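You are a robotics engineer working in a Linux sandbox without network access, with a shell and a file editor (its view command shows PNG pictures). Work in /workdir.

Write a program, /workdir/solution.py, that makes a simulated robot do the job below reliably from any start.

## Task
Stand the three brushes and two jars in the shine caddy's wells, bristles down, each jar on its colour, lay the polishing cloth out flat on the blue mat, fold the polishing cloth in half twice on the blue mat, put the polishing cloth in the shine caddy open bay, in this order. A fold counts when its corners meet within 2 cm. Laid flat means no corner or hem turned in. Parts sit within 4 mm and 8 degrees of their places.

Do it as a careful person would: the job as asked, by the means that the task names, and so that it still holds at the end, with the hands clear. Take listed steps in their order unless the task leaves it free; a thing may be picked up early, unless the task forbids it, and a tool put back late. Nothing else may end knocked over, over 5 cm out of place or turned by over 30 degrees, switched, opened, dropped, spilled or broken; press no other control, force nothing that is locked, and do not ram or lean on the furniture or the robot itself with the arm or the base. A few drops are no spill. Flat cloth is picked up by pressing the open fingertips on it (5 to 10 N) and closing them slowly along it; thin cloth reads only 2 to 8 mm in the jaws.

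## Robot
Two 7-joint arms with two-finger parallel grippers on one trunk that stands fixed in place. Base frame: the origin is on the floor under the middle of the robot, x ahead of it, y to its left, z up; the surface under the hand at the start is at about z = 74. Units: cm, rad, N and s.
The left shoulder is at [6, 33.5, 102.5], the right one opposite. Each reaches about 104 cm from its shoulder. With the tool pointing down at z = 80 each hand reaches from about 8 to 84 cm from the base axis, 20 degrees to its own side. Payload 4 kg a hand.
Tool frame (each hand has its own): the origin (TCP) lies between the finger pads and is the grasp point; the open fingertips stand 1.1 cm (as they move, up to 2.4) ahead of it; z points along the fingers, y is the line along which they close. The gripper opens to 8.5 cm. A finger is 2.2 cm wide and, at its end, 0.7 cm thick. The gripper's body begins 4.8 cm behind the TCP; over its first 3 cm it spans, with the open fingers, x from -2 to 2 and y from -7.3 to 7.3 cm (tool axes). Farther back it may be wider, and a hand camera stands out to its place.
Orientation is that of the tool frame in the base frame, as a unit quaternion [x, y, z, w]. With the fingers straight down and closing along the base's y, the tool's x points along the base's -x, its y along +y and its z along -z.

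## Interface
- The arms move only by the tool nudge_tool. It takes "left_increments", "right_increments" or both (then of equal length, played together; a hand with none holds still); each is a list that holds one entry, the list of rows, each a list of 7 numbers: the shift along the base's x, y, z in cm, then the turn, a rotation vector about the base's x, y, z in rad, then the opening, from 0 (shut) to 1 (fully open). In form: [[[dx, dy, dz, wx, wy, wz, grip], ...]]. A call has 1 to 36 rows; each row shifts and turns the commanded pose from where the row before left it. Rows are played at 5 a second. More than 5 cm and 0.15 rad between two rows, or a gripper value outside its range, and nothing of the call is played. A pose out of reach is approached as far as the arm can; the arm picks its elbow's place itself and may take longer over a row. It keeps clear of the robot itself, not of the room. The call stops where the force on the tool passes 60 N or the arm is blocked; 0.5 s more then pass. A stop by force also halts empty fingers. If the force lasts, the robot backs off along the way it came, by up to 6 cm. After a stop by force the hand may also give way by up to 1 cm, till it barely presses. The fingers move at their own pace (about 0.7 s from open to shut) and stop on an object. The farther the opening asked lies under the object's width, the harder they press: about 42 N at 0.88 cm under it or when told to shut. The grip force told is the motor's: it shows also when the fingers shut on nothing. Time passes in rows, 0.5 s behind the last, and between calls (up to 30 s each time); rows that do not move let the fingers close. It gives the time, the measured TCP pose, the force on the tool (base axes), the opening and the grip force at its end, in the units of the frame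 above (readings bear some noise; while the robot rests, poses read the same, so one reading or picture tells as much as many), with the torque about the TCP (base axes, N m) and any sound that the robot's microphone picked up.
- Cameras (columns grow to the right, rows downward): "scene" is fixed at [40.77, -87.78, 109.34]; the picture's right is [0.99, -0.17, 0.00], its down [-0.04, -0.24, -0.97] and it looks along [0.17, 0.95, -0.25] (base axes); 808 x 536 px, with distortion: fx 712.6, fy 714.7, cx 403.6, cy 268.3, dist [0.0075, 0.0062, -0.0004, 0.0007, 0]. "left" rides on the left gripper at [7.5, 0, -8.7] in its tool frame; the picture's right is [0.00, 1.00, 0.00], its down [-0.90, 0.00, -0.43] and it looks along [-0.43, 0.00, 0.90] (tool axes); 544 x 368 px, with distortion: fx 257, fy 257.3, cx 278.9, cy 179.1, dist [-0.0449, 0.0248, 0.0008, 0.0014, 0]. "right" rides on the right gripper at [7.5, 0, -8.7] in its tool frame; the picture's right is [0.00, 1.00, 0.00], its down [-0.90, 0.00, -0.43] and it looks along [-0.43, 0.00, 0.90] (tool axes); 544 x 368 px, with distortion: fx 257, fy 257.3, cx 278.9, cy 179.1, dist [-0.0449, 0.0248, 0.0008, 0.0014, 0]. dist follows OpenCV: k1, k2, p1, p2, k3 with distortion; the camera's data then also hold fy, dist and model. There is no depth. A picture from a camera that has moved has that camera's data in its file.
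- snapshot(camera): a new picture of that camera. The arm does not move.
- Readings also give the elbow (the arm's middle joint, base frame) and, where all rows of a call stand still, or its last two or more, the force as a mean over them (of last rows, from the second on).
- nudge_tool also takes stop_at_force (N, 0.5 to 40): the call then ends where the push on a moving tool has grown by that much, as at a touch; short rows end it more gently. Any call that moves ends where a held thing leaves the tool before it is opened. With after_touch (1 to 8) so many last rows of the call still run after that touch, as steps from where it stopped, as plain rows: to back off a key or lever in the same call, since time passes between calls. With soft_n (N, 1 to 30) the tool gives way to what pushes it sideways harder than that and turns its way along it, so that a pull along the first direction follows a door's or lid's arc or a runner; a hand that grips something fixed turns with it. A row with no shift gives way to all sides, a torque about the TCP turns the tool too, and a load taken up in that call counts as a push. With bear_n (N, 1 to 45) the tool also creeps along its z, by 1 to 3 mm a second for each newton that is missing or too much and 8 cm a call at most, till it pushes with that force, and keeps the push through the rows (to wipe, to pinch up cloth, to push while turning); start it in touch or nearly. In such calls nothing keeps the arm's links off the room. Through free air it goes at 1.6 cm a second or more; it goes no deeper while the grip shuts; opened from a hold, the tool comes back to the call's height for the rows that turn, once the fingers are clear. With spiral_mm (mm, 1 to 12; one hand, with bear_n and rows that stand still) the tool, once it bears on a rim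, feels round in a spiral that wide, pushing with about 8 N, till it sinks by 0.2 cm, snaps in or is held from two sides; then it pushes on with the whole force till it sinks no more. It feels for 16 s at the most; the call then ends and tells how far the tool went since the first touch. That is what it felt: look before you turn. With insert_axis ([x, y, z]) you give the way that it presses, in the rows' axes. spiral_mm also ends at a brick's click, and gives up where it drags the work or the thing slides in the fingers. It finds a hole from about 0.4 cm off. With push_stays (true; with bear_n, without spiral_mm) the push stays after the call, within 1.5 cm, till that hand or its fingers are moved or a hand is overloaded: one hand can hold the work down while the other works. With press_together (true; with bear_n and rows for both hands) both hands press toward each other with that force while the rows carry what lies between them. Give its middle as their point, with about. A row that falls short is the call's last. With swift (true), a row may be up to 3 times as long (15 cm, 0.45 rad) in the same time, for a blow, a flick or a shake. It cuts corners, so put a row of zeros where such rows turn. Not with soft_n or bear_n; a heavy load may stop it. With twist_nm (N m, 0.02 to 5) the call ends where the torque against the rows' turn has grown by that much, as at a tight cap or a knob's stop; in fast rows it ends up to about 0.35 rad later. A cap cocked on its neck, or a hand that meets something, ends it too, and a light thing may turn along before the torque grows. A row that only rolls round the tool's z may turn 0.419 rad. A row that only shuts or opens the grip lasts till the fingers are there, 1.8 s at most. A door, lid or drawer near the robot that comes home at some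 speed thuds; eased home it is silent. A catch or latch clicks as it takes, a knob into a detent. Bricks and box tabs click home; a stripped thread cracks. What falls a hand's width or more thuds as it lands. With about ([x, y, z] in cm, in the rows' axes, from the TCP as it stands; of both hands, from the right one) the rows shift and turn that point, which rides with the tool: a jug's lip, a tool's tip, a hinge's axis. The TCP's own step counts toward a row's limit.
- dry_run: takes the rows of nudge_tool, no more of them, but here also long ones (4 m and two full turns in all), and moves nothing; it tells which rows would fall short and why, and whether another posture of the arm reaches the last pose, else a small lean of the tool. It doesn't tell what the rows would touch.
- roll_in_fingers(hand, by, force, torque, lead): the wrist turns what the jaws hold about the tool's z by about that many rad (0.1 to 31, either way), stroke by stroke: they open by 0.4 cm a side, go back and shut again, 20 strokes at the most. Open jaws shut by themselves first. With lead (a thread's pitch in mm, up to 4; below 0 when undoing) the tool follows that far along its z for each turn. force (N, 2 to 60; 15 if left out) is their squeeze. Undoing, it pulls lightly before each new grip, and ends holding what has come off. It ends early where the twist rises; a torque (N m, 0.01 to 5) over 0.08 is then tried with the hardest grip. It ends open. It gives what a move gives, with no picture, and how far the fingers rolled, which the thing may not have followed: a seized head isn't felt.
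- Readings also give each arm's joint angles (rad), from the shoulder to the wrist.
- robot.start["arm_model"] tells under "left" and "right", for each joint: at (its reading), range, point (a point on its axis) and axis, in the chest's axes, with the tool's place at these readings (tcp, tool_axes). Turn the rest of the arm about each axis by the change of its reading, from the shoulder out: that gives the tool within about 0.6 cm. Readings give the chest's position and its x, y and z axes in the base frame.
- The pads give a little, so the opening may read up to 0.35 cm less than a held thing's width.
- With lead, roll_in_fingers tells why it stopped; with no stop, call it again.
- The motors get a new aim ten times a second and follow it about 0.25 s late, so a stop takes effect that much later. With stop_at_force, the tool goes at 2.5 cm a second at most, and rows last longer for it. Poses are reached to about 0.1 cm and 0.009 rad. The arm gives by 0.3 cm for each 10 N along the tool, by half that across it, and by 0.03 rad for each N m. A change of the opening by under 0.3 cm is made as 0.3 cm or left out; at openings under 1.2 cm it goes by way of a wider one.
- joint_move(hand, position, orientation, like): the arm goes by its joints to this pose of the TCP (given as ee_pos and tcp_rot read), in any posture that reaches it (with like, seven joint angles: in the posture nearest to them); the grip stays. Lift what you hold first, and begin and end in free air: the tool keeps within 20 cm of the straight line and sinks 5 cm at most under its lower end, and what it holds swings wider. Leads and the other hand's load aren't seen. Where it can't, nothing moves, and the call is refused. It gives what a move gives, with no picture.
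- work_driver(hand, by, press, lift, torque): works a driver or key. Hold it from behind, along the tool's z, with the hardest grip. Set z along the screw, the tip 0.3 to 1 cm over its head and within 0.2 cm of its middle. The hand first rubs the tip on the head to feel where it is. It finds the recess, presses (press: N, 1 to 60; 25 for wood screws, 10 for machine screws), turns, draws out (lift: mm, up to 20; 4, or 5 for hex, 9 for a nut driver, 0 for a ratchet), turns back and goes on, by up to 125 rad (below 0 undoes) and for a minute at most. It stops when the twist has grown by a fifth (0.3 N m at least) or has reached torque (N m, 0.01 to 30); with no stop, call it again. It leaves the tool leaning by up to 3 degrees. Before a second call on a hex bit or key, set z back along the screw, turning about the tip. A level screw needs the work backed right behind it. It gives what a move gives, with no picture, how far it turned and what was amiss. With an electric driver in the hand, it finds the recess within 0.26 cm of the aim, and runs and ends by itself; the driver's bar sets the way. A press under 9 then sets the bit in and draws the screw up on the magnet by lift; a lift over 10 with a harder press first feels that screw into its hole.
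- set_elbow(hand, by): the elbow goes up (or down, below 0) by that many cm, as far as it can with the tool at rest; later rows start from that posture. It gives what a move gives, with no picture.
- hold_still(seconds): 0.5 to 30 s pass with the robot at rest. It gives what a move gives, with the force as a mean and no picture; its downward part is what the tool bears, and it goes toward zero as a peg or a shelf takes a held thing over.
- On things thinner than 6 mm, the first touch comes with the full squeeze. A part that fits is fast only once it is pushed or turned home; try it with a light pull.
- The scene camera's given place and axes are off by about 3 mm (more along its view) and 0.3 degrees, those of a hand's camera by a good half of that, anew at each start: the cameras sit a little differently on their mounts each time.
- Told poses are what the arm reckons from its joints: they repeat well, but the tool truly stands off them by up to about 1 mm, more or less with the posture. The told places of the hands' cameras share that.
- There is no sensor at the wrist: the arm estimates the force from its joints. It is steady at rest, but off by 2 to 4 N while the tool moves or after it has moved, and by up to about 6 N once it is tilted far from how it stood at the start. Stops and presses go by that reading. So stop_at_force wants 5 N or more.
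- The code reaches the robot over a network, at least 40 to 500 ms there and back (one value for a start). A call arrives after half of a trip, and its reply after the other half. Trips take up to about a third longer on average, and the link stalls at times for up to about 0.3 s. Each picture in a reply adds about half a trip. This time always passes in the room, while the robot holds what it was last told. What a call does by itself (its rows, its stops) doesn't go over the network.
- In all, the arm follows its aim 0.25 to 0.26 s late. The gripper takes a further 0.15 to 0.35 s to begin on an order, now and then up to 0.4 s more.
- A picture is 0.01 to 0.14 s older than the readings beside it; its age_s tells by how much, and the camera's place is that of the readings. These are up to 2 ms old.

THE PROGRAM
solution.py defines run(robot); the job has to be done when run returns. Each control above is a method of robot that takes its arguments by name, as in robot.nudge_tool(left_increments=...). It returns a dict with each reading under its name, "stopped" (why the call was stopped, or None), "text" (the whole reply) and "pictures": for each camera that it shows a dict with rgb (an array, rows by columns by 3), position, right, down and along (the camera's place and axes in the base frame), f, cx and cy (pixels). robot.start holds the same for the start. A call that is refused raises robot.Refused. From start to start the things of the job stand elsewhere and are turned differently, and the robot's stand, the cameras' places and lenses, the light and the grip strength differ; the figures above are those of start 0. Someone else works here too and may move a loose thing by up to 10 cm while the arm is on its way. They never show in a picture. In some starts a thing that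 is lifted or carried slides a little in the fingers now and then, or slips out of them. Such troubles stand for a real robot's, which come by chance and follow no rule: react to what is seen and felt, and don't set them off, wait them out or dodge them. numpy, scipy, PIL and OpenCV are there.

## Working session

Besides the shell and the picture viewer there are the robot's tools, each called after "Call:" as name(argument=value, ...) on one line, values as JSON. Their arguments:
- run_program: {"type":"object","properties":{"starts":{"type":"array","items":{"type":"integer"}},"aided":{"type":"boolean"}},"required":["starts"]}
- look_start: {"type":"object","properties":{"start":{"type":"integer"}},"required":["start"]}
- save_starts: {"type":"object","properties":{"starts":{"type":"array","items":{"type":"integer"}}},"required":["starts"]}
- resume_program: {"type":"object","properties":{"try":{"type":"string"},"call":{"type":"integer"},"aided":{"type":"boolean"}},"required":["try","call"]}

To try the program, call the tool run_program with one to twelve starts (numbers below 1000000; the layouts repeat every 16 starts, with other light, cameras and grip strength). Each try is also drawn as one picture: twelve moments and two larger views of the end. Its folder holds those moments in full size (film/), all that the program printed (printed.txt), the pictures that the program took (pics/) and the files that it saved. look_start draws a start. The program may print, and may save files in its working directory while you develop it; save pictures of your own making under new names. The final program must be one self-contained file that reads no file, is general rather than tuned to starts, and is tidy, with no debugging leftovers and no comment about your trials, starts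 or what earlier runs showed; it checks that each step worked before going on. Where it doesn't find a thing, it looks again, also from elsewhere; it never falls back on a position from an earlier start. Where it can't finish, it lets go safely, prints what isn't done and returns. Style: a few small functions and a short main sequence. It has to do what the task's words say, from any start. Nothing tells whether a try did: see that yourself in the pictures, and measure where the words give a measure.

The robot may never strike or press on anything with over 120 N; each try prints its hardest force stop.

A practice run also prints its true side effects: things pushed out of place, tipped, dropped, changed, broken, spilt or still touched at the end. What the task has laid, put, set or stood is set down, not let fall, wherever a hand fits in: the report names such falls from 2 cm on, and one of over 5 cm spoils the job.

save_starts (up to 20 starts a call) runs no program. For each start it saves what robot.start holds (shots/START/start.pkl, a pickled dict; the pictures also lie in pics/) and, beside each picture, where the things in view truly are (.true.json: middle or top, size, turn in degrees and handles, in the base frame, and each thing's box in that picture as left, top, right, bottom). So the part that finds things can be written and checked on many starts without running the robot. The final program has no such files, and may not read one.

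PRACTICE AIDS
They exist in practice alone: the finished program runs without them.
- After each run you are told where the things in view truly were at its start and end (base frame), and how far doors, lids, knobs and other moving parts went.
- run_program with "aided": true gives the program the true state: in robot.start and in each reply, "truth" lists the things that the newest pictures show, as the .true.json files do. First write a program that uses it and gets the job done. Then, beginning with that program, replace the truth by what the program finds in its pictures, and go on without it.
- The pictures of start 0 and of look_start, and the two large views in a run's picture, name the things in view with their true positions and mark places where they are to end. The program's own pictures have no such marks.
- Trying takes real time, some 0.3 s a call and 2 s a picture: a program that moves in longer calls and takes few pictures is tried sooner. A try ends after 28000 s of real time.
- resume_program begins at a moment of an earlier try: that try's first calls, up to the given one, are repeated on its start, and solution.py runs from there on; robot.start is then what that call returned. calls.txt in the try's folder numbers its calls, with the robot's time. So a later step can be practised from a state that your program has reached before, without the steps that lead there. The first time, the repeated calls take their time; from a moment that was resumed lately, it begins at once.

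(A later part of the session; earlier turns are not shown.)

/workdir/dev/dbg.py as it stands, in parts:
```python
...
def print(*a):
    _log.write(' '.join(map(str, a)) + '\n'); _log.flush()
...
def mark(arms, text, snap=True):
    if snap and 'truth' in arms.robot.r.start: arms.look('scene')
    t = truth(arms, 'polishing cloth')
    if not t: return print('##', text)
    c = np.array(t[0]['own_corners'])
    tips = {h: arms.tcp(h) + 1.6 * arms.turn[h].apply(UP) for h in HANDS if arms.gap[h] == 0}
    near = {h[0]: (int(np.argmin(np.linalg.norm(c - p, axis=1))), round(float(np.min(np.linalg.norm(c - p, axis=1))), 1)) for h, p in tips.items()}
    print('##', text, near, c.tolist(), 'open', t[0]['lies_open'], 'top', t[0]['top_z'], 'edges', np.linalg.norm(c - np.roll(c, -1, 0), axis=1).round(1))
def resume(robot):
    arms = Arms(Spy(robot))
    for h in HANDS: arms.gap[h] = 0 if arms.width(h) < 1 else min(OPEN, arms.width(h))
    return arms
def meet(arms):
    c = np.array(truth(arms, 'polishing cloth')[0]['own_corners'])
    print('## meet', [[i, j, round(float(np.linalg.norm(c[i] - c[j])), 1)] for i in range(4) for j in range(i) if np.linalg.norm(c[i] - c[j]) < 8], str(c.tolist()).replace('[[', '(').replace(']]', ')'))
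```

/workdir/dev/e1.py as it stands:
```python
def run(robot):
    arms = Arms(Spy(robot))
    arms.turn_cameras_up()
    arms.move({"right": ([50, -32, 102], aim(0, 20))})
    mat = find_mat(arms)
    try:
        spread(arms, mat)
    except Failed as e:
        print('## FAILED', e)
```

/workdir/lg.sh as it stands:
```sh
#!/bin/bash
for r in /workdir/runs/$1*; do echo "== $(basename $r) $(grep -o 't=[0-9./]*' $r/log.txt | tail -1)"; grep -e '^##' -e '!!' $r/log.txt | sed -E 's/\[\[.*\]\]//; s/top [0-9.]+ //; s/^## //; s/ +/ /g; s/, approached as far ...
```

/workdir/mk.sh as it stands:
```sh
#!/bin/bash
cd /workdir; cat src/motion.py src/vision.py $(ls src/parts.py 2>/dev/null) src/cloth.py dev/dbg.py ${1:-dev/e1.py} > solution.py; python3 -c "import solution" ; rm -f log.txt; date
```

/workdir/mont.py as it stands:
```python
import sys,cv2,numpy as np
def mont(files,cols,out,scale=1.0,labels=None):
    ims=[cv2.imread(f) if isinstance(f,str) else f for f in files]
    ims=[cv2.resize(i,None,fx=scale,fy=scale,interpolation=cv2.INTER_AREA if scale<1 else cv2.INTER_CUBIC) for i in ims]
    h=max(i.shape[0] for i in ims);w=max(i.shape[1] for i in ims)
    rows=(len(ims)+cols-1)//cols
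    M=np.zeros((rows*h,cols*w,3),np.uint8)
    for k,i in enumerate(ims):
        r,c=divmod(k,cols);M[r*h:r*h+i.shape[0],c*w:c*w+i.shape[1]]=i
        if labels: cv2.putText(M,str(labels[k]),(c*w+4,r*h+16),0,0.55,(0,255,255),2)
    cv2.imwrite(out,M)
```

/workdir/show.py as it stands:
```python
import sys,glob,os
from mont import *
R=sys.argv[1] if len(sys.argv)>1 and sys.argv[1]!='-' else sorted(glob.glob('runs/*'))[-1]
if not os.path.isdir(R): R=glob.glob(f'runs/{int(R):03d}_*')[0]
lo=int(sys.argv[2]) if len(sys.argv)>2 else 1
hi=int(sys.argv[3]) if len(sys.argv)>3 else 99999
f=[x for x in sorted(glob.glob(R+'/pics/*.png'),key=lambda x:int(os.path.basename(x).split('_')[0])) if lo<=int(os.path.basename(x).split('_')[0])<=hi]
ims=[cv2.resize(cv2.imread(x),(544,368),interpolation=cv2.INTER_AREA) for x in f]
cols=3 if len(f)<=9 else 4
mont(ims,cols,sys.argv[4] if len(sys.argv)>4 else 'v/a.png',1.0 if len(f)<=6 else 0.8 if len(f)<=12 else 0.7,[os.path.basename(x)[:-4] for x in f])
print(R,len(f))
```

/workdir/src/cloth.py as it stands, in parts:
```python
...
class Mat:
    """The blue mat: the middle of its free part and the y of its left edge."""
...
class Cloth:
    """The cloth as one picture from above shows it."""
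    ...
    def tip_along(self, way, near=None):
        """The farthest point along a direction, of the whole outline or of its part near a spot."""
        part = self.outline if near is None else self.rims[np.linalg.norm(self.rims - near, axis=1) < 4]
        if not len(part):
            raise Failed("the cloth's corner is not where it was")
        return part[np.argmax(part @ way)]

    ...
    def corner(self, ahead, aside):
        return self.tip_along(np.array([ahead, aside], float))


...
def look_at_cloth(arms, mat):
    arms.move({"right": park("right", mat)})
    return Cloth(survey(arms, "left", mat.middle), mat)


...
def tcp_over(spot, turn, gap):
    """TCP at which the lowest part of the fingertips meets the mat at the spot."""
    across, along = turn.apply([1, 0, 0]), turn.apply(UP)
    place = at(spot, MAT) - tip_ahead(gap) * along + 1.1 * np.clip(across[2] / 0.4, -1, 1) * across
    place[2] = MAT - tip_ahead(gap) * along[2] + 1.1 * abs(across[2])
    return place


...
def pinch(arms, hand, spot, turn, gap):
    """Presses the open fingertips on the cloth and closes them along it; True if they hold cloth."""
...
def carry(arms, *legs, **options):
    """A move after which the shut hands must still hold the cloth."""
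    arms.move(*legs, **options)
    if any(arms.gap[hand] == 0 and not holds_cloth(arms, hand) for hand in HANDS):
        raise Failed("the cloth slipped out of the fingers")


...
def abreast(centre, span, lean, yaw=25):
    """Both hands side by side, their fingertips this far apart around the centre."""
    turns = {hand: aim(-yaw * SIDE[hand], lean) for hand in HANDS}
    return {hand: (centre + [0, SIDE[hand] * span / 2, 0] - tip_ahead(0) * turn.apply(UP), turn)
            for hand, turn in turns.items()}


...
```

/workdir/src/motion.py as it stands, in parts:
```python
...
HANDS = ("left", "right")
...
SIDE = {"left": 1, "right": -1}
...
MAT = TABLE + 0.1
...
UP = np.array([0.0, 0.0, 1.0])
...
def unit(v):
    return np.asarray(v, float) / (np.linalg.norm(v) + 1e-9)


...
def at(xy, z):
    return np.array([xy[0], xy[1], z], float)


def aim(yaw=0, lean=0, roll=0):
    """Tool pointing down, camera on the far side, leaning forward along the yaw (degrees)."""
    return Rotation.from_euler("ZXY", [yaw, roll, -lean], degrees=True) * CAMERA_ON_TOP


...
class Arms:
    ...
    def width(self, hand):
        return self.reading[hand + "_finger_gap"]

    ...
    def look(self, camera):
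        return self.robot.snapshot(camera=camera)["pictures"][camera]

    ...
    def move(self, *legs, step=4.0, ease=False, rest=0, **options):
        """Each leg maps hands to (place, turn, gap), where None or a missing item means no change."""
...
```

View /workdir/v/a.png

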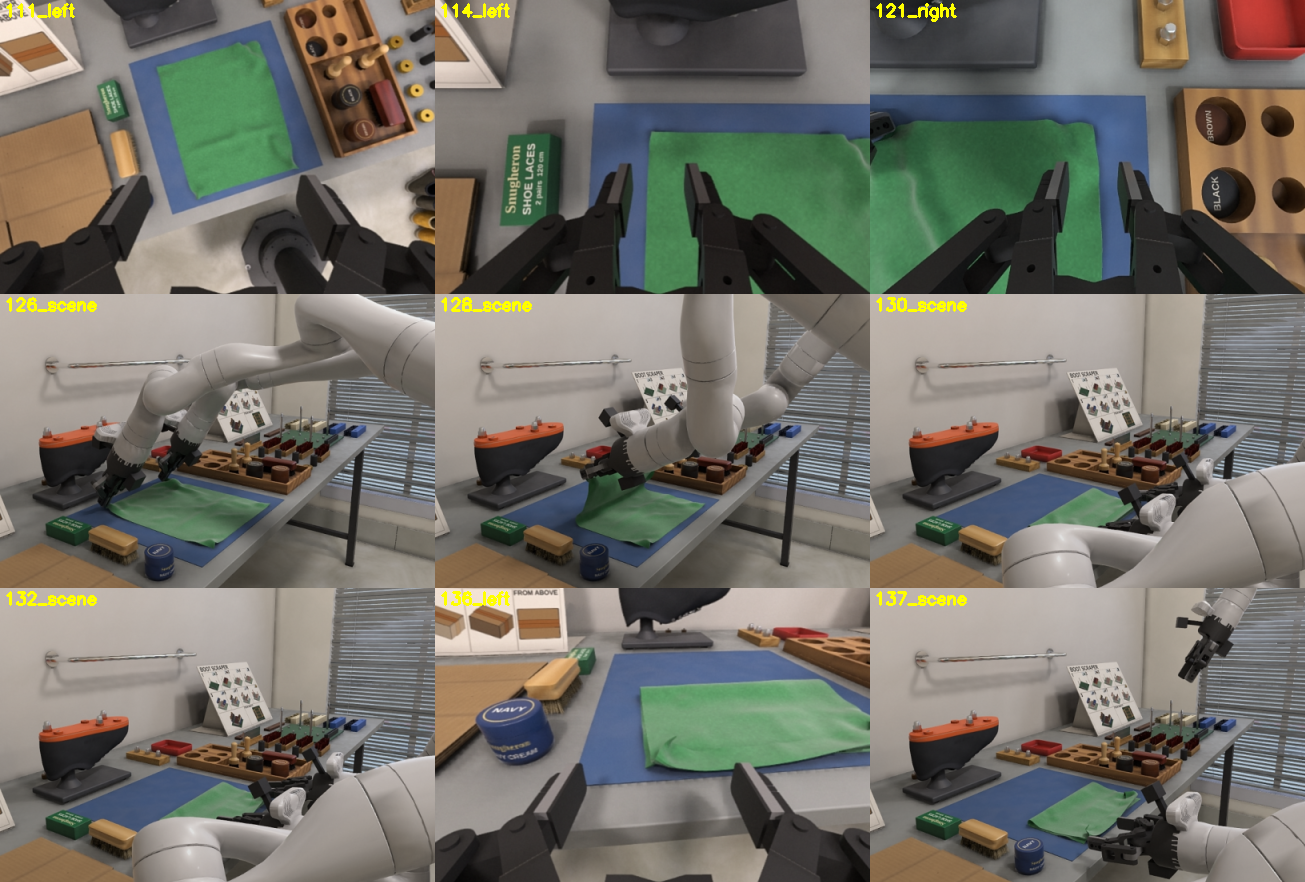

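```bash
cd /workdir && cat > dev/e4.py <<'E'
def take_near(arms, mat, lean, yaw, inset, gap):
    cloth = look_at_cloth(arms, mat)
    for hand in HANDS:
        tip, inward = cloth.corner(-1, SIDE[hand]), -unit([-1, SIDE[hand]])
        turn = aim(-yaw * SIDE[hand], lean)
        arms.move({hand: (None, None, gap)}, {hand: (tcp_over(tip + inset * inward, turn, gap) + 2 * UP - 8 * turn.apply(UP), turn)})
        tip = Cloth(arms.look(hand), mat).tip_along(-inward, tip)
        print('## pinch', tip, pinch(arms, hand, tip + inset * inward, turn, gap))
    mark(arms, 'took')
def run(robot):
    arms = resume(robot)
    mat = Mat([70.8, 13], 31)
    lean, yaw = 40, 30
    take_near(arms, mat, lean, yaw, 1.2, 3.2)
    span = 23.2
    A = lambda x, h, l: abreast(at([x, 13], MAT + h), span, l, yaw)
    carry(arms, A(62, 25, 10), A(60, 36, 5), step=3)
    carry(arms, A(54, 35, 0), ease=True, rest=6, step=2)
    mark(arms, 'hang'); meet(arms)
    carry(arms, A(55.5, 32, 0), A(72, 16.5, 22), A(85, 9, 38), step=1.5)
    mark(arms, 'dragged'); meet(arms)
    carry(arms, A(78, 13, 30), A(68, 12, 25), A(60, 5, 35), A(57.2, 1.2, lean), step=1.5)
    mark(arms, 'laid'); meet(arms)
    arms.move({hand: (None, None, 5) for hand in HANDS}, rest=1)
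    arms.move({hand: (arms.place[hand] - 5 * arms.turn[hand].apply(UP),) for hand in HANDS}, {hand: (arms.place[hand] + [-2, 0, 14],) for hand in HANDS})
    look_at_cloth(arms, mat)
    mark(arms, 'end'); meet(arms)
E
./mk.sh dev/e4.py
```

```text
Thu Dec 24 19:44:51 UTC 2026
```

Call:
resume_program(try="011_start4", call=83, aided=true)

```text
start 4: the program ran to its end; ended at 223 s after 29 calls; force stops 0; side effects: none; picture: runs/014_start4/film.png
truly, at the start (base frame, cm): black cream jar middle [65.2, -13.6, 76.9], turned 0.0 degrees; brown cream jar middle [57.4, -13.6, 76.9], turned 0.0 degrees; dauber brush middle [71.8, -13.3, 78.7], turned -90.0 degrees; dauber brush middle [71.8, -21.3, 78.7], turned -90.0 degrees; shine brush middle [61.2, -21.3, 76.8], turned 0.0 degrees; polishing cloth middle [77.2, 4.6, 76.1], its own corners [[70.2, 12.6, 77.3], [68.8, 5.5, 74.2], [83.0, 1.4, 74.2], [86.7, 10.8, 76.1]], 25% lying open; blue mat top [70.8, 13.0, 74.1], turned -90.0 degrees; shine caddy open bay top [64.3, -17.3, 74.8], turned 0.0 degrees; thumb nut middle [55.8, -31.2, 74.7], turned -90.0 degrees; spacer middle [55.8, -36.8, 75.7], turned -90.0 degrees; thumb nut middle [62.0, -31.2, 74.7], turned -90.0 degrees; spacer middle [62.0, -36.8, 75.7], turned -90.0 degrees; thumb nut middle [68.2, -31.2, 74.7], turned -90.0 degrees; spacer middle [68.2, -36.8, 75.7], turned -90.0 degrees; sole brush middle [56.3, -46.5, 76.0], turned -88.0 degrees; sole brush middle [62.5, -46.5, 76.0], turned -91.0 degrees
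truly, at the end (base frame, cm): black cream jar middle [65.2, -13.6, 76.9], turned 0.0 degrees; brown cream jar middle [57.5, -13.7, 76.9], turned 0.0 degrees; dauber brush middle [71.8, -13.3, 78.7], turned -90.0 degrees; dauber brush middle [71.8, -21.3, 78.7], turned -90.0 degrees; shine brush middle [61.2, -21.3, 76.8], turned 0.0 degrees; polishing cloth middle [65.1, 13.0, 74.5], its own corners [[54.8, 1.4, 75.0], [60.0, 0.7, 74.8], [59.7, 25.3, 74.2], [55.7, 25.3, 74.2]], 54% lying open; blue mat top [70.8, 13.0, 74.1], turned -90.0 degrees; shine caddy open bay top [64.3, -17.3, 74.8], turned 0.0 degrees; thumb nut middle [55.8, -31.2, 74.7], turned -90.0 degrees; thumb nut middle [62.0, -31.2, 74.7], turned -90.0 degrees; spacer middle [55.8, -36.8, 75.7], turned -90.0 degrees; spacer middle [62.0, -36.8, 75.7], turned -90.0 degrees; thumb nut middle [68.2, -31.2, 74.7], turned -90.0 degrees; shine caddy middle [71.0, -17.3, 75.4], turned 0.0 degrees; spacer middle [68.2, -36.8, 75.7], turned -90.0 degrees; thumb nut middle [74.4, -31.2, 74.7], turned -90.0 degrees
truly, parts that move: brown carton back bottom flap turns from 90 (shut) to 0 (open) degrees: 0 at the start, 0 to 0 on the way, 0 at the end; brown carton right wall turns from 90 (shut) to 0 (open) degrees: 2 at the start, 2 to 2 on the way, 2 at the end; brown carton back wall turns from 90 (shut) to 0 (open) degrees: 178 at the start, 178 to 178 on the way, 178 at the end; brown carton right bottom flap turns from 90 (shut) to 0 (open) degrees: -0 at the start, -0 to -0 on the way, -0 at the end; brown carton right top flap turns from 90 (shut) to 0 (open) degrees: -0 at the start, -0 to -0 on the way, -0 at the end
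```

```bash
cd /workdir; ./lg.sh 014 200; python3 show.py
```

```text
== 014_start4 t=221.5/86
pinch [54. 24.7] True
pinch [53.6 1. ] True
took {l: (3, 1.8), r: (0, 1.8)} open 0.92 edges [31.5 24.7 31.6 23.1]
hang {l: (3, 1.7), r: (0, 1.7)} open 0.14 edges [30.8 23.9 30.2 23.4]
meet [] (52.7, 1.3, 110.9], [52.6, 1.4, 80.1], [54.5, 25.2, 79.6], [52.5, 24.7, 109.7)
dragged {l: (3, 1.8), r: (0, 1.7)} open 0.81 edges [24.7 24.6 25.1 23.7]
meet [] (83.1, 0.9, 83.9], [60.1, 0.7, 75.0], [59.9, 25.3, 74.2], [83.5, 24.6, 82.7)
laid {l: (3, 1.8), r: (0, 1.7)} open 0.52 edges [ 5.1 24.5 4. 24.1]
meet (55.1, 1.3, 76.0], [60.0, 0.7, 74.9], [59.6, 25.2, 74.2], [55.6, 25.4, 74.6)
end {} open 0.54 edges [ 5.3 24.6 4. 23.9]
meet (54.8, 1.4, 75.0], [60.0, 0.7, 74.8], [59.7, 25.3, 74.2], [55.7, 25.3, 74.2)
runs/014_start4 9
```

View /workdir/v/a.png

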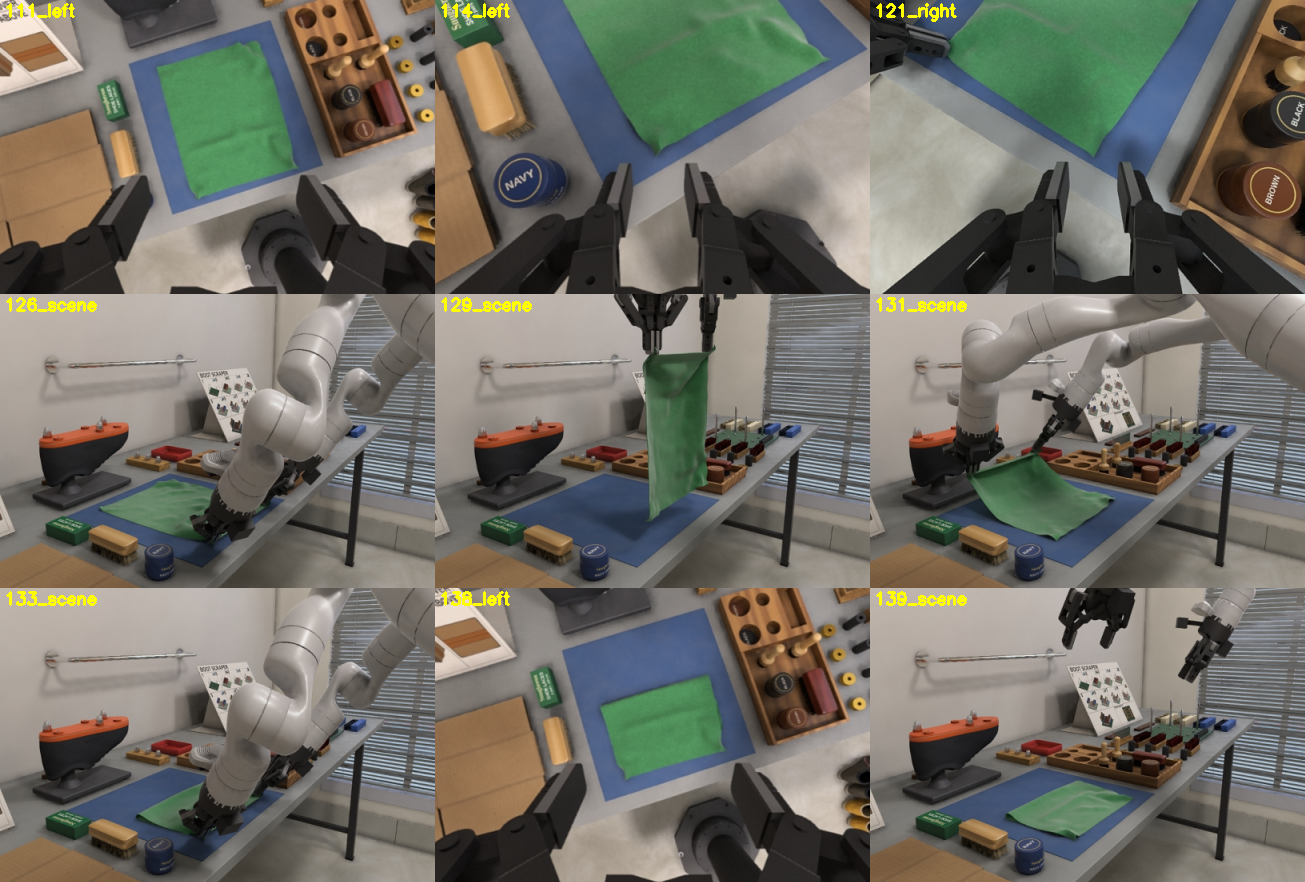

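```bash
cd /workdir && cat > dev/e5.py <<'E'
def take_corners(arms, mat, grips, inset, gap):
    cloth = look_at_cloth(arms, mat)
    spots = {}
    for hand, (ahead, aside, turn) in grips.items():
        tip, inward = cloth.corner(ahead, aside), -unit([ahead, aside])
        arms.move({hand: (None, None, gap)}, {hand: (tcp_over(tip + inset * inward, turn, gap) + 2 * UP - 8 * turn.apply(UP), turn)})
        tip = Cloth(arms.look(hand), mat).tip_along(-inward, tip)
        spots[hand] = tip + inset * inward
        print('## pinch', tip, pinch(arms, hand, tip + inset * inward, turn, gap), arms.width(hand))
    mark(arms, 'took')
    return spots
def release(arms, mat):
    arms.move({hand: (None, None, 5) for hand in HANDS}, rest=1)
    arms.move({hand: (arms.place[hand] - 5 * arms.turn[hand].apply(UP),) for hand in HANDS}, {hand: (arms.place[hand] - 12 * arms.turn[hand].apply(UP) + 4 * UP,) for hand in HANDS})
    c = look_at_cloth(arms, mat)
    print('## box', cv2.minAreaRect(c.outline.astype(np.float32)))
    mark(arms, 'end'); meet(arms)
def fold1(arms, mat):
    lean, yaw = 40, 30
    take_corners(arms, mat, {h: (-1, SIDE[h], aim(-yaw * SIDE[h], lean)) for h in HANDS}, 1.2, 3.2)
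    span = 23.4
    A = lambda x, h, l: abreast(at([x, 13], MAT + h), span, l, yaw)
    carry(arms, A(62, 25, 10), A(60, 36, 5), step=3)
    carry(arms, A(54, 35, 0), ease=True, rest=6, step=2)
    carry(arms, A(54.5, 32, 0), A(70, 16.5, 22), A(82.5, 9, 34), step=1.5)
    mark(arms, 'dragged'); meet(arms)
    carry(arms, A(78, 13, 30), A(70, 12, 25), A(62, 5, 35), A(59.3, 1.2, lean), step=1.5)
    release(arms, mat)
def fold2(arms, mat):
    spots = take_corners(arms, mat, {'right': (1, 1, aim(45, 30)), 'left': (-1, 1, aim(-45, 35))}, 1.8, 4.0)
    def A(y, h, l):
        turns = {'right': aim(45, 30), 'left': aim(-45, l)}
        return {k: (at([spots[k][0], y], MAT + h) - 2.4 * turns[k].apply(UP), turns[k]) for k in HANDS}
    yh = 23
    carry(arms, A(22, 15, 20), A(20, 27, 10), step=3)
    carry(arms, A(yh + 3, 27, 10), ease=True, rest=6, step=2)
    mark(arms, 'hang'); meet(arms)
    carry(arms, A(yh + 2.5, 24.5, 10), A(yh - 9, 13, 20), A(yh - 20, 6, 30), step=1.5)
    mark(arms, 'dragged'); meet(arms)
    carry(arms, A(yh - 16, 10, 30), A(yh - 10, 9, 25), A(yh - 4, 4, 30), A(yh - 1.6, 1.4, 35), step=1.5)
    mark(arms, 'laid'); meet(arms)
    release(arms, mat)
def run(robot):
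    arms = resume(robot)
    mat = Mat([70.8, 13], 31)
    fold1(arms, mat)
    fold2(arms, mat)
E
sed -i "s/print('## meet', \[\[i, j, round(float(np.linalg.norm(c\[i\] - c\[j\])), 1)\] for/print('## meet', [(f'{i}{j}', round(float(np.linalg.norm(c[i] - c[j])), 1)) for/" dev/dbg.py; ./mk.sh dev/e5.py
```

```text
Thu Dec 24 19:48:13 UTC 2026
```

Call:
resume_program(try="011_start4", call=83, aided=true)

```text
start 4: the program crashed; ended at 264 s after 45 calls; force stops 0; side effects: polishing cloth is still touched; picture: runs/015_start4/film.png
truly, at the start (base frame, cm): black cream jar middle [65.2, -13.6, 76.9], turned 0.0 degrees; brown cream jar middle [57.4, -13.6, 76.9], turned 0.0 degrees; dauber brush middle [71.8, -13.3, 78.7], turned -90.0 degrees; dauber brush middle [71.8, -21.3, 78.7], turned -90.0 degrees; shine brush middle [61.2, -21.3, 76.8], turned 0.0 degrees; polishing cloth middle [77.2, 4.6, 76.1], its own corners [[70.2, 12.6, 77.3], [68.8, 5.5, 74.2], [83.0, 1.4, 74.2], [86.7, 10.8, 76.1]], 25% lying open; blue mat top [70.8, 13.0, 74.1], turned -90.0 degrees; shine caddy open bay top [64.3, -17.3, 74.8], turned 0.0 degrees; thumb nut middle [55.8, -31.2, 74.7], turned -90.0 degrees; spacer middle [55.8, -36.8, 75.7], turned -90.0 degrees; thumb nut middle [62.0, -31.2, 74.7], turned -90.0 degrees; spacer middle [62.0, -36.8, 75.7], turned -90.0 degrees; thumb nut middle [68.2, -31.2, 74.7], turned -90.0 degrees; spacer middle [68.2, -36.8, 75.7], turned -90.0 degrees; sole brush middle [56.3, -46.5, 76.0], turned -88.0 degrees; sole brush middle [62.5, -46.5, 76.0], turned -91.0 degrees
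truly, at the end (base frame, cm): black cream jar middle [65.2, -13.6, 76.9], turned 0.0 degrees; brown cream jar middle [57.5, -13.7, 76.9], turned 0.0 degrees; dauber brush middle [71.8, -13.3, 78.7], turned -90.0 degrees; dauber brush middle [71.8, -21.3, 78.7], turned -90.0 degrees; shine brush middle [61.2, -21.3, 76.8], turned 0.0 degrees; polishing cloth middle [60.5, 18.8, 89.1], its own corners [[53.3, 18.4, 80.0], [54.1, 18.1, 79.3], [57.0, 21.9, 101.7], [57.4, 21.2, 101.4]], 15% lying open; blue mat top [70.8, 13.0, 74.1], turned -90.0 degrees; shine caddy open bay top [64.3, -17.3, 74.8], turned 0.0 degrees; shiny stud middle [95.4, 14.8, 90.8], turned -90.0 degrees; navy cream jar middle [57.3, 36.3, 76.1], turned -90.0 degrees; suede brush middle [68.3, 36.3, 76.0], turned -2.0 degrees; shiny stud middle [100.4, 26.3, 90.8], turned -90.0 degrees; shiny stud middle [100.9, 8.8, 90.8], turned -90.0 degrees; football boot middle [98.3, 16.0, 82.0], turned -90.0 degrees; lace box middle [81.0, 36.3, 75.3], turned 2.0 degrees; brown carton right bottom flap middle [58.3, 50.5, 74.5], turned to -0.0 degrees (shut 90.0, open 0.0)
truly, parts that move: brown carton back bottom flap turns from 90 (shut) to 0 (open) degrees: 0 at the start, 0 to 0 on the way, 0 at the end; brown carton right wall turns from 90 (shut) to 0 (open) degrees: 2 at the start, 2 to 2 on the way, 2 at the end; brown carton back wall turns from 90 (shut) to 0 (open) degrees: 178 at the start, 178 to 178 on the way, 178 at the end; brown carton right bottom flap turns from 90 (shut) to 0 (open) degrees: -0 at the start, -0 to -0 on the way, -0 at the end; brown carton right top flap turns from 90 (shut) to 0 (open) degrees: -0 at the start, -0 to -0 on the way, -0 at the end
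Traceback (most recent call last):
  File "solution.py", line 618, in run
    fold2(arms, mat)
    ~~~~~^^^^^^^^^^^
  File "solution.py", line 606, in fold2
    carry(arms, A(22, 15, 20), A(20, 27, 10), step=3)
    ~~~~~^^^^^^^^^^^^^^^^^^^^^^^^^^^^^^^^^^^^^^^^^^^^
  File "solution.py", line 374, in carry
    raise Failed("the cloth slipped out of the fingers")
<run_path>.Failed: the cloth slipped out of the fingers
```

```bash
cd /workdir; ./lg.sh 015 200; python3 show.py
```

```text
== 015_start4 t=263.8/157
pinch [54.1 24.7] True 0.23
pinch [53.6 1. ] True 0.21
took {l: (3, 1.9), r: (0, 1.8)} open 0.92 edges [31.4 24.7 31.6 23.1]
dragged {l: (3, 1.8), r: (0, 1.7)} open 0.79 edges [24.5 24.6 25. 23.9]
meet [] (80.4, 1.3, 84.1], [57.6, 1.2, 75.0], [57.4, 25.8, 74.2], [80.9, 25.2, 82.7)
box ((65.40248107910156, 13.141822814941406), (26.522748947143555, 16.64527702331543), 88.45186614990234)
end {} open 0.49 edges [ 0.6 25. 1.6 23.3]
meet [(10, 0.6), (32, 1.6)] (56.9, 1.1, 75.1], [57.4, 1.0, 74.8], [57.5, 26.0, 74.2], [57.4, 24.4, 74.3)
 !! [right hand out of reach: the arm would meet the
pinch [73.4 26.3] False 0.0
pinch [57.6 25.9] True 0.36
took {l: (3, 1.7), r: (3, 17.4)} open 0.47 edges [ 0.5 23.8 0.9 23.1]
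runs/015_start4 11
```

View /workdir/v/a.png

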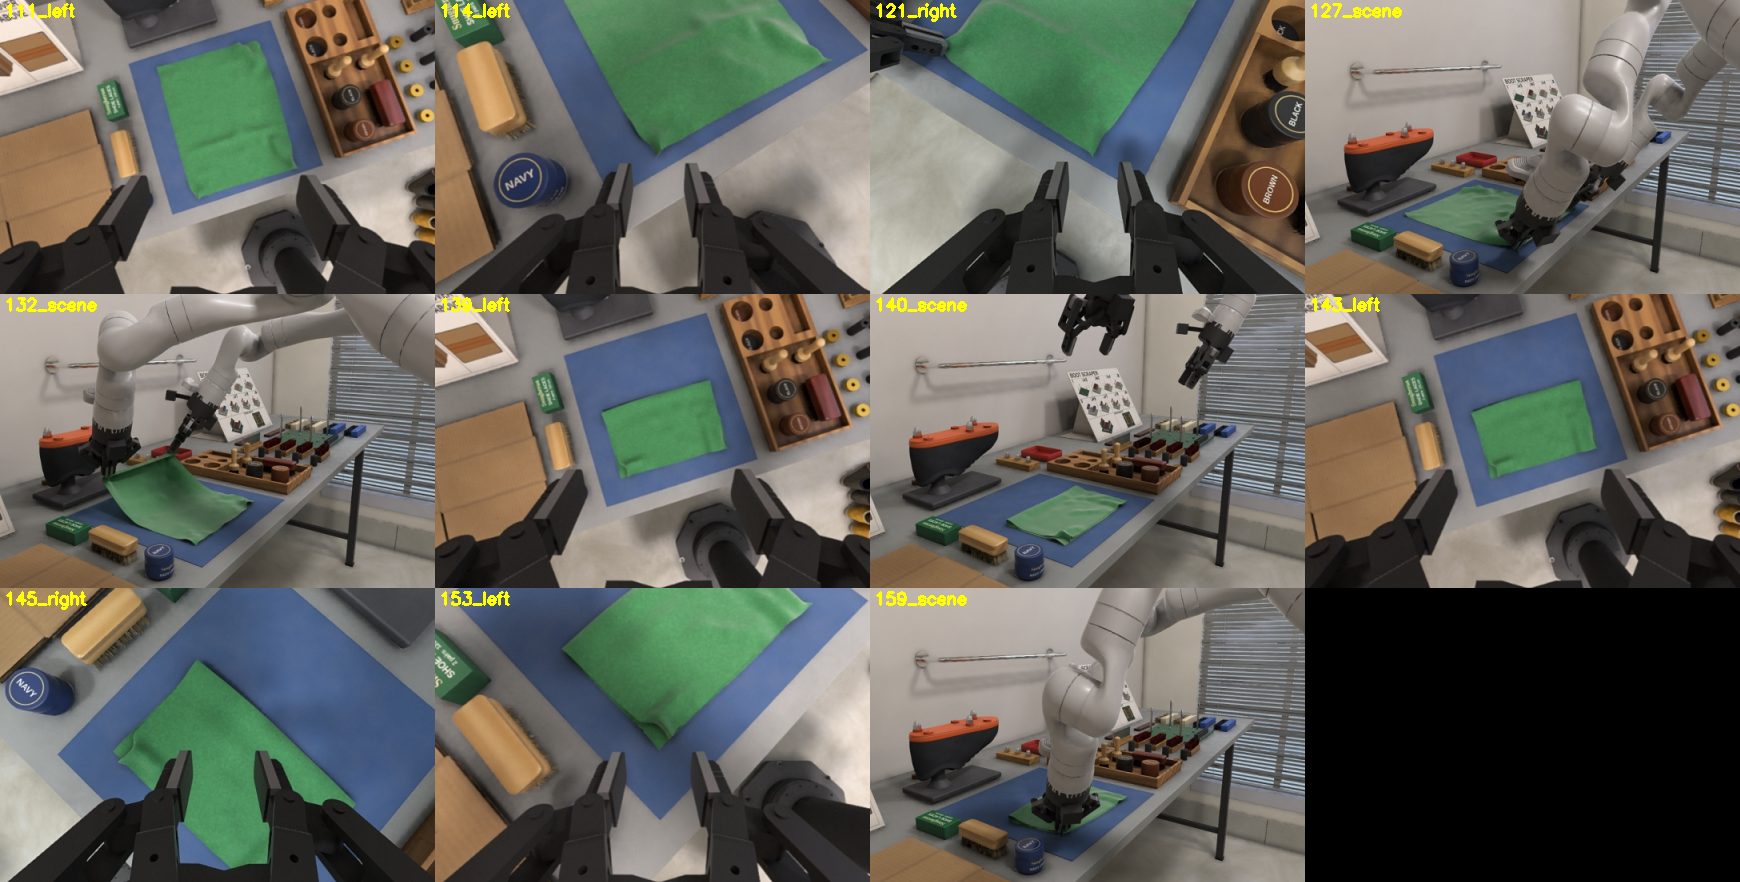

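```bash
cd /workdir; ls; ls runs | tail -5; cat mk.sh lg.sh; wc -l src/*.py dev/*.py; cat src/motion.py
```

```text
dev
lg.sh
mk.sh
mont.py
pics
runs
shots
show.py
solution.py
src
start0
v
011_start4
012_start4
013_start4
014_start4
015_start4
#!/bin/bash
cd /workdir; cat src/motion.py src/vision.py $(ls src/parts.py 2>/dev/null) src/cloth.py dev/dbg.py ${1:-dev/e1.py} > solution.py; python3 -c "import solution" ; rm -f log.txt; date
#!/bin/bash
for r in /workdir/runs/$1*; do echo "== $(basename $r) $(grep -o 't=[0-9./]*' $r/log.txt | tail -1)"; grep -e '^##' -e '!!' $r/log.txt | sed -E 's/\[\[.*\]\]//; s/top [0-9.]+ //; s/^## //; s/ +/ /g; s/, approached as far as the arm can: row [0-9]+ \(row [0-9]+//; s/(!!.{50}).*/\1/' | tr -d "'" | uniq | cut -c1-${2:-130} | head -${3:-40}; done
  298 src/cloth.py
  158 src/motion.py
   74 src/vision.py
   89 dev/base.py
  217 dev/cloth_v1.py
   41 dev/dbg.py
    9 dev/e1.py
   27 dev/e2.py
   25 dev/e3.py
   27 dev/e4.py
   47 dev/e5.py
    7 dev/load.py
   24 dev/plans.py
   24 dev/t_corner.py
 1067 total
import cv2
import numpy as np
from scipy.optimize import least_squares
from scipy.spatial.transform import Rotation

HANDS = ("left", "right")
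OTHER = {"left": "right", "right": "left"}
SIDE = {"left": 1, "right": -1}
TABLE = 74.0
MAT = TABLE + 0.1
OPEN = 8.5
WRIST_TO_TCP = 30.95
WRIST_REACH = 71.5
CAMERA_ON_TOP = Rotation.from_quat([1, 0, 0, 0])
UP = np.array([0.0, 0.0, 1.0])


class Failed(Exception):
    """A step did not work out."""


# ---------------------------------------------------------------- geometry

def unit(v):
    return np.asarray(v, float) / (np.linalg.norm(v) + 1e-9)


def heading(degrees):
    return np.array([np.cos(np.radians(degrees)), np.sin(np.radians(degrees))])


def bearing(v):
    return np.degrees(np.arctan2(v[1], v[0]))


def wrap(degrees, period=360):
    return (degrees + period / 2) % period - period / 2


def at(xy, z):
    return np.array([xy[0], xy[1], z], float)


def aim(yaw=0, lean=0, roll=0):
    """Tool pointing down, camera on the far side, leaning forward along the yaw (degrees)."""
    return Rotation.from_euler("ZXY", [yaw, roll, -lean], degrees=True) * CAMERA_ON_TOP


def angles(turn):
    yaw, roll, pitch = (turn * CAMERA_ON_TOP.inv()).as_euler("ZXY", degrees=True)
    return np.array([yaw, -pitch, roll])


def shoulder(hand):
    return np.array([6.0, 33.5 * SIDE[hand], 102.5])


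def reaches(hand, point, turn):
    wrist = point - WRIST_TO_TCP * turn.apply(UP)
    return np.linalg.norm(wrist - shoulder(hand)) < WRIST_REACH


def least_lean(hand, points, yaw, least=0):
    """The smallest lean with which the hand reaches all the points, or None."""
    for lean in range(least, 56):
        if all(reaches(hand, p, aim(yaw, lean)) for p in points):
            return lean
    return None


def tip_ahead(gap):
    """How far the fingertips stand ahead of the TCP at this opening."""
    return 2.4 - 1.3 * (gap / OPEN) ** 2


# ---------------------------------------------------------------- arms

class Arms:
    """Moves both hands along straight legs and keeps track of their commanded poses."""

    def __init__(self, robot):
        self.robot = robot
        self.reading = robot.start
        self.place, self.turn, self.gap = {}, {}, {}
        for hand in HANDS:
            self.sync(hand)
            self.gap[hand] = OPEN

    def sync(self, hand):
        self.place[hand] = self.tcp(hand)
        self.turn[hand] = Rotation.from_quat(self.reading[hand + "_tcp_rot"])

    def tcp(self, hand):
        return np.array(self.reading[hand + "_ee_pos"], float)

    def width(self, hand):
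        return self.reading[hand + "_finger_gap"]

    def force(self, hand):
        return np.array(self.reading[hand + "_ft_force"], float)

    def look(self, camera):
        return self.robot.snapshot(camera=camera)["pictures"][camera]

    def play(self, rows, **options):
        """Plays rows for one or both hands; True if all of them were played in full."""
        for first in range(0, len(next(iter(rows.values()))), 36):
            part = {hand: np.array(own[first:first + 36], float) for hand, own in rows.items()}
            self.reading = self.robot.nudge_tool(
                **{hand + "_increments": [own.tolist()] for hand, own in part.items()}, **options)
            cut = bool(self.reading["stopped"]) or "out of reach" in self.reading["text"]
            for hand, own in part.items():
                self.place[hand] = self.place[hand] + own[:, :3].sum(0)
                for row in own:
                    self.turn[hand] = Rotation.from_rotvec(row[3:6]) * self.turn[hand]
                self.gap[hand] = own[-1, 6] * OPEN
                if cut or np.linalg.norm(self.place[hand] - self.tcp(hand)) > 0.8:
                    self.sync(hand)
            if cut:
                return False
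        return True

    def move(self, *legs, step=4.0, ease=False, rest=0, **options):
        """Each leg maps hands to (place, turn, gap), where None or a missing item means no change."""
        hands = [hand for hand in HANDS if any(hand in leg for leg in legs)]
        now = {hand: (self.place[hand], self.turn[hand], self.gap[hand]) for hand in hands}
        rows = {hand: [] for hand in hands}
        for leg in legs:
            goal = {hand: [old if new is None else new for old, new in
                           zip(now[hand], [*leg.get(hand, ()), None, None, None])] for hand in hands}
            count = max(self.rows_needed(now[hand], goal[hand], step) for hand in hands)
            share = np.linspace(0, 1, int(np.ceil(count * (1.6 if ease else 1))) + 1)
            if ease:
                share = (1 - np.cos(np.pi * share)) / 2
            for hand in hands:
                rows[hand] += self.rows_between(now[hand], goal[hand], share)
            now = goal
        for hand in hands:
            rows[hand] += [[0] * 6 + [now[hand][2] / OPEN]] * rest
        return self.play(rows, **options)

    @staticmethod
    def rows_needed(start, goal, step):
        yaw, lean, roll = np.abs(angles(goal[1]) - angles(start[1]))
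        return max(1, np.linalg.norm(np.subtract(goal[0], start[0])) / step, (np.hypot(yaw, lean) + roll) / 8.2)

    @staticmethod
    def rows_between(start, goal, share):
        shifts = np.outer(np.diff(share), np.subtract(goal[0], start[0]))
        turns = [aim(*((1 - s) * angles(start[1]) + s * angles(goal[1]))) for s in share]
        return [[*shift, *(after * before.inv()).as_rotvec(), goal[2] / OPEN]
                for shift, before, after in zip(shifts, turns, turns[1:])]

    def turn_cameras_up(self):
        """Half a turn of each wrist, the way its joint allows, so that leaning lifts the camera."""
        self.play({hand: [[0, 0, 0, 0, 0, np.sign(self.reading[hand + "_joint angles"][6]) * SIDE[hand] * np.pi / 8, 1]] * 8
                   for hand in HANDS})
```

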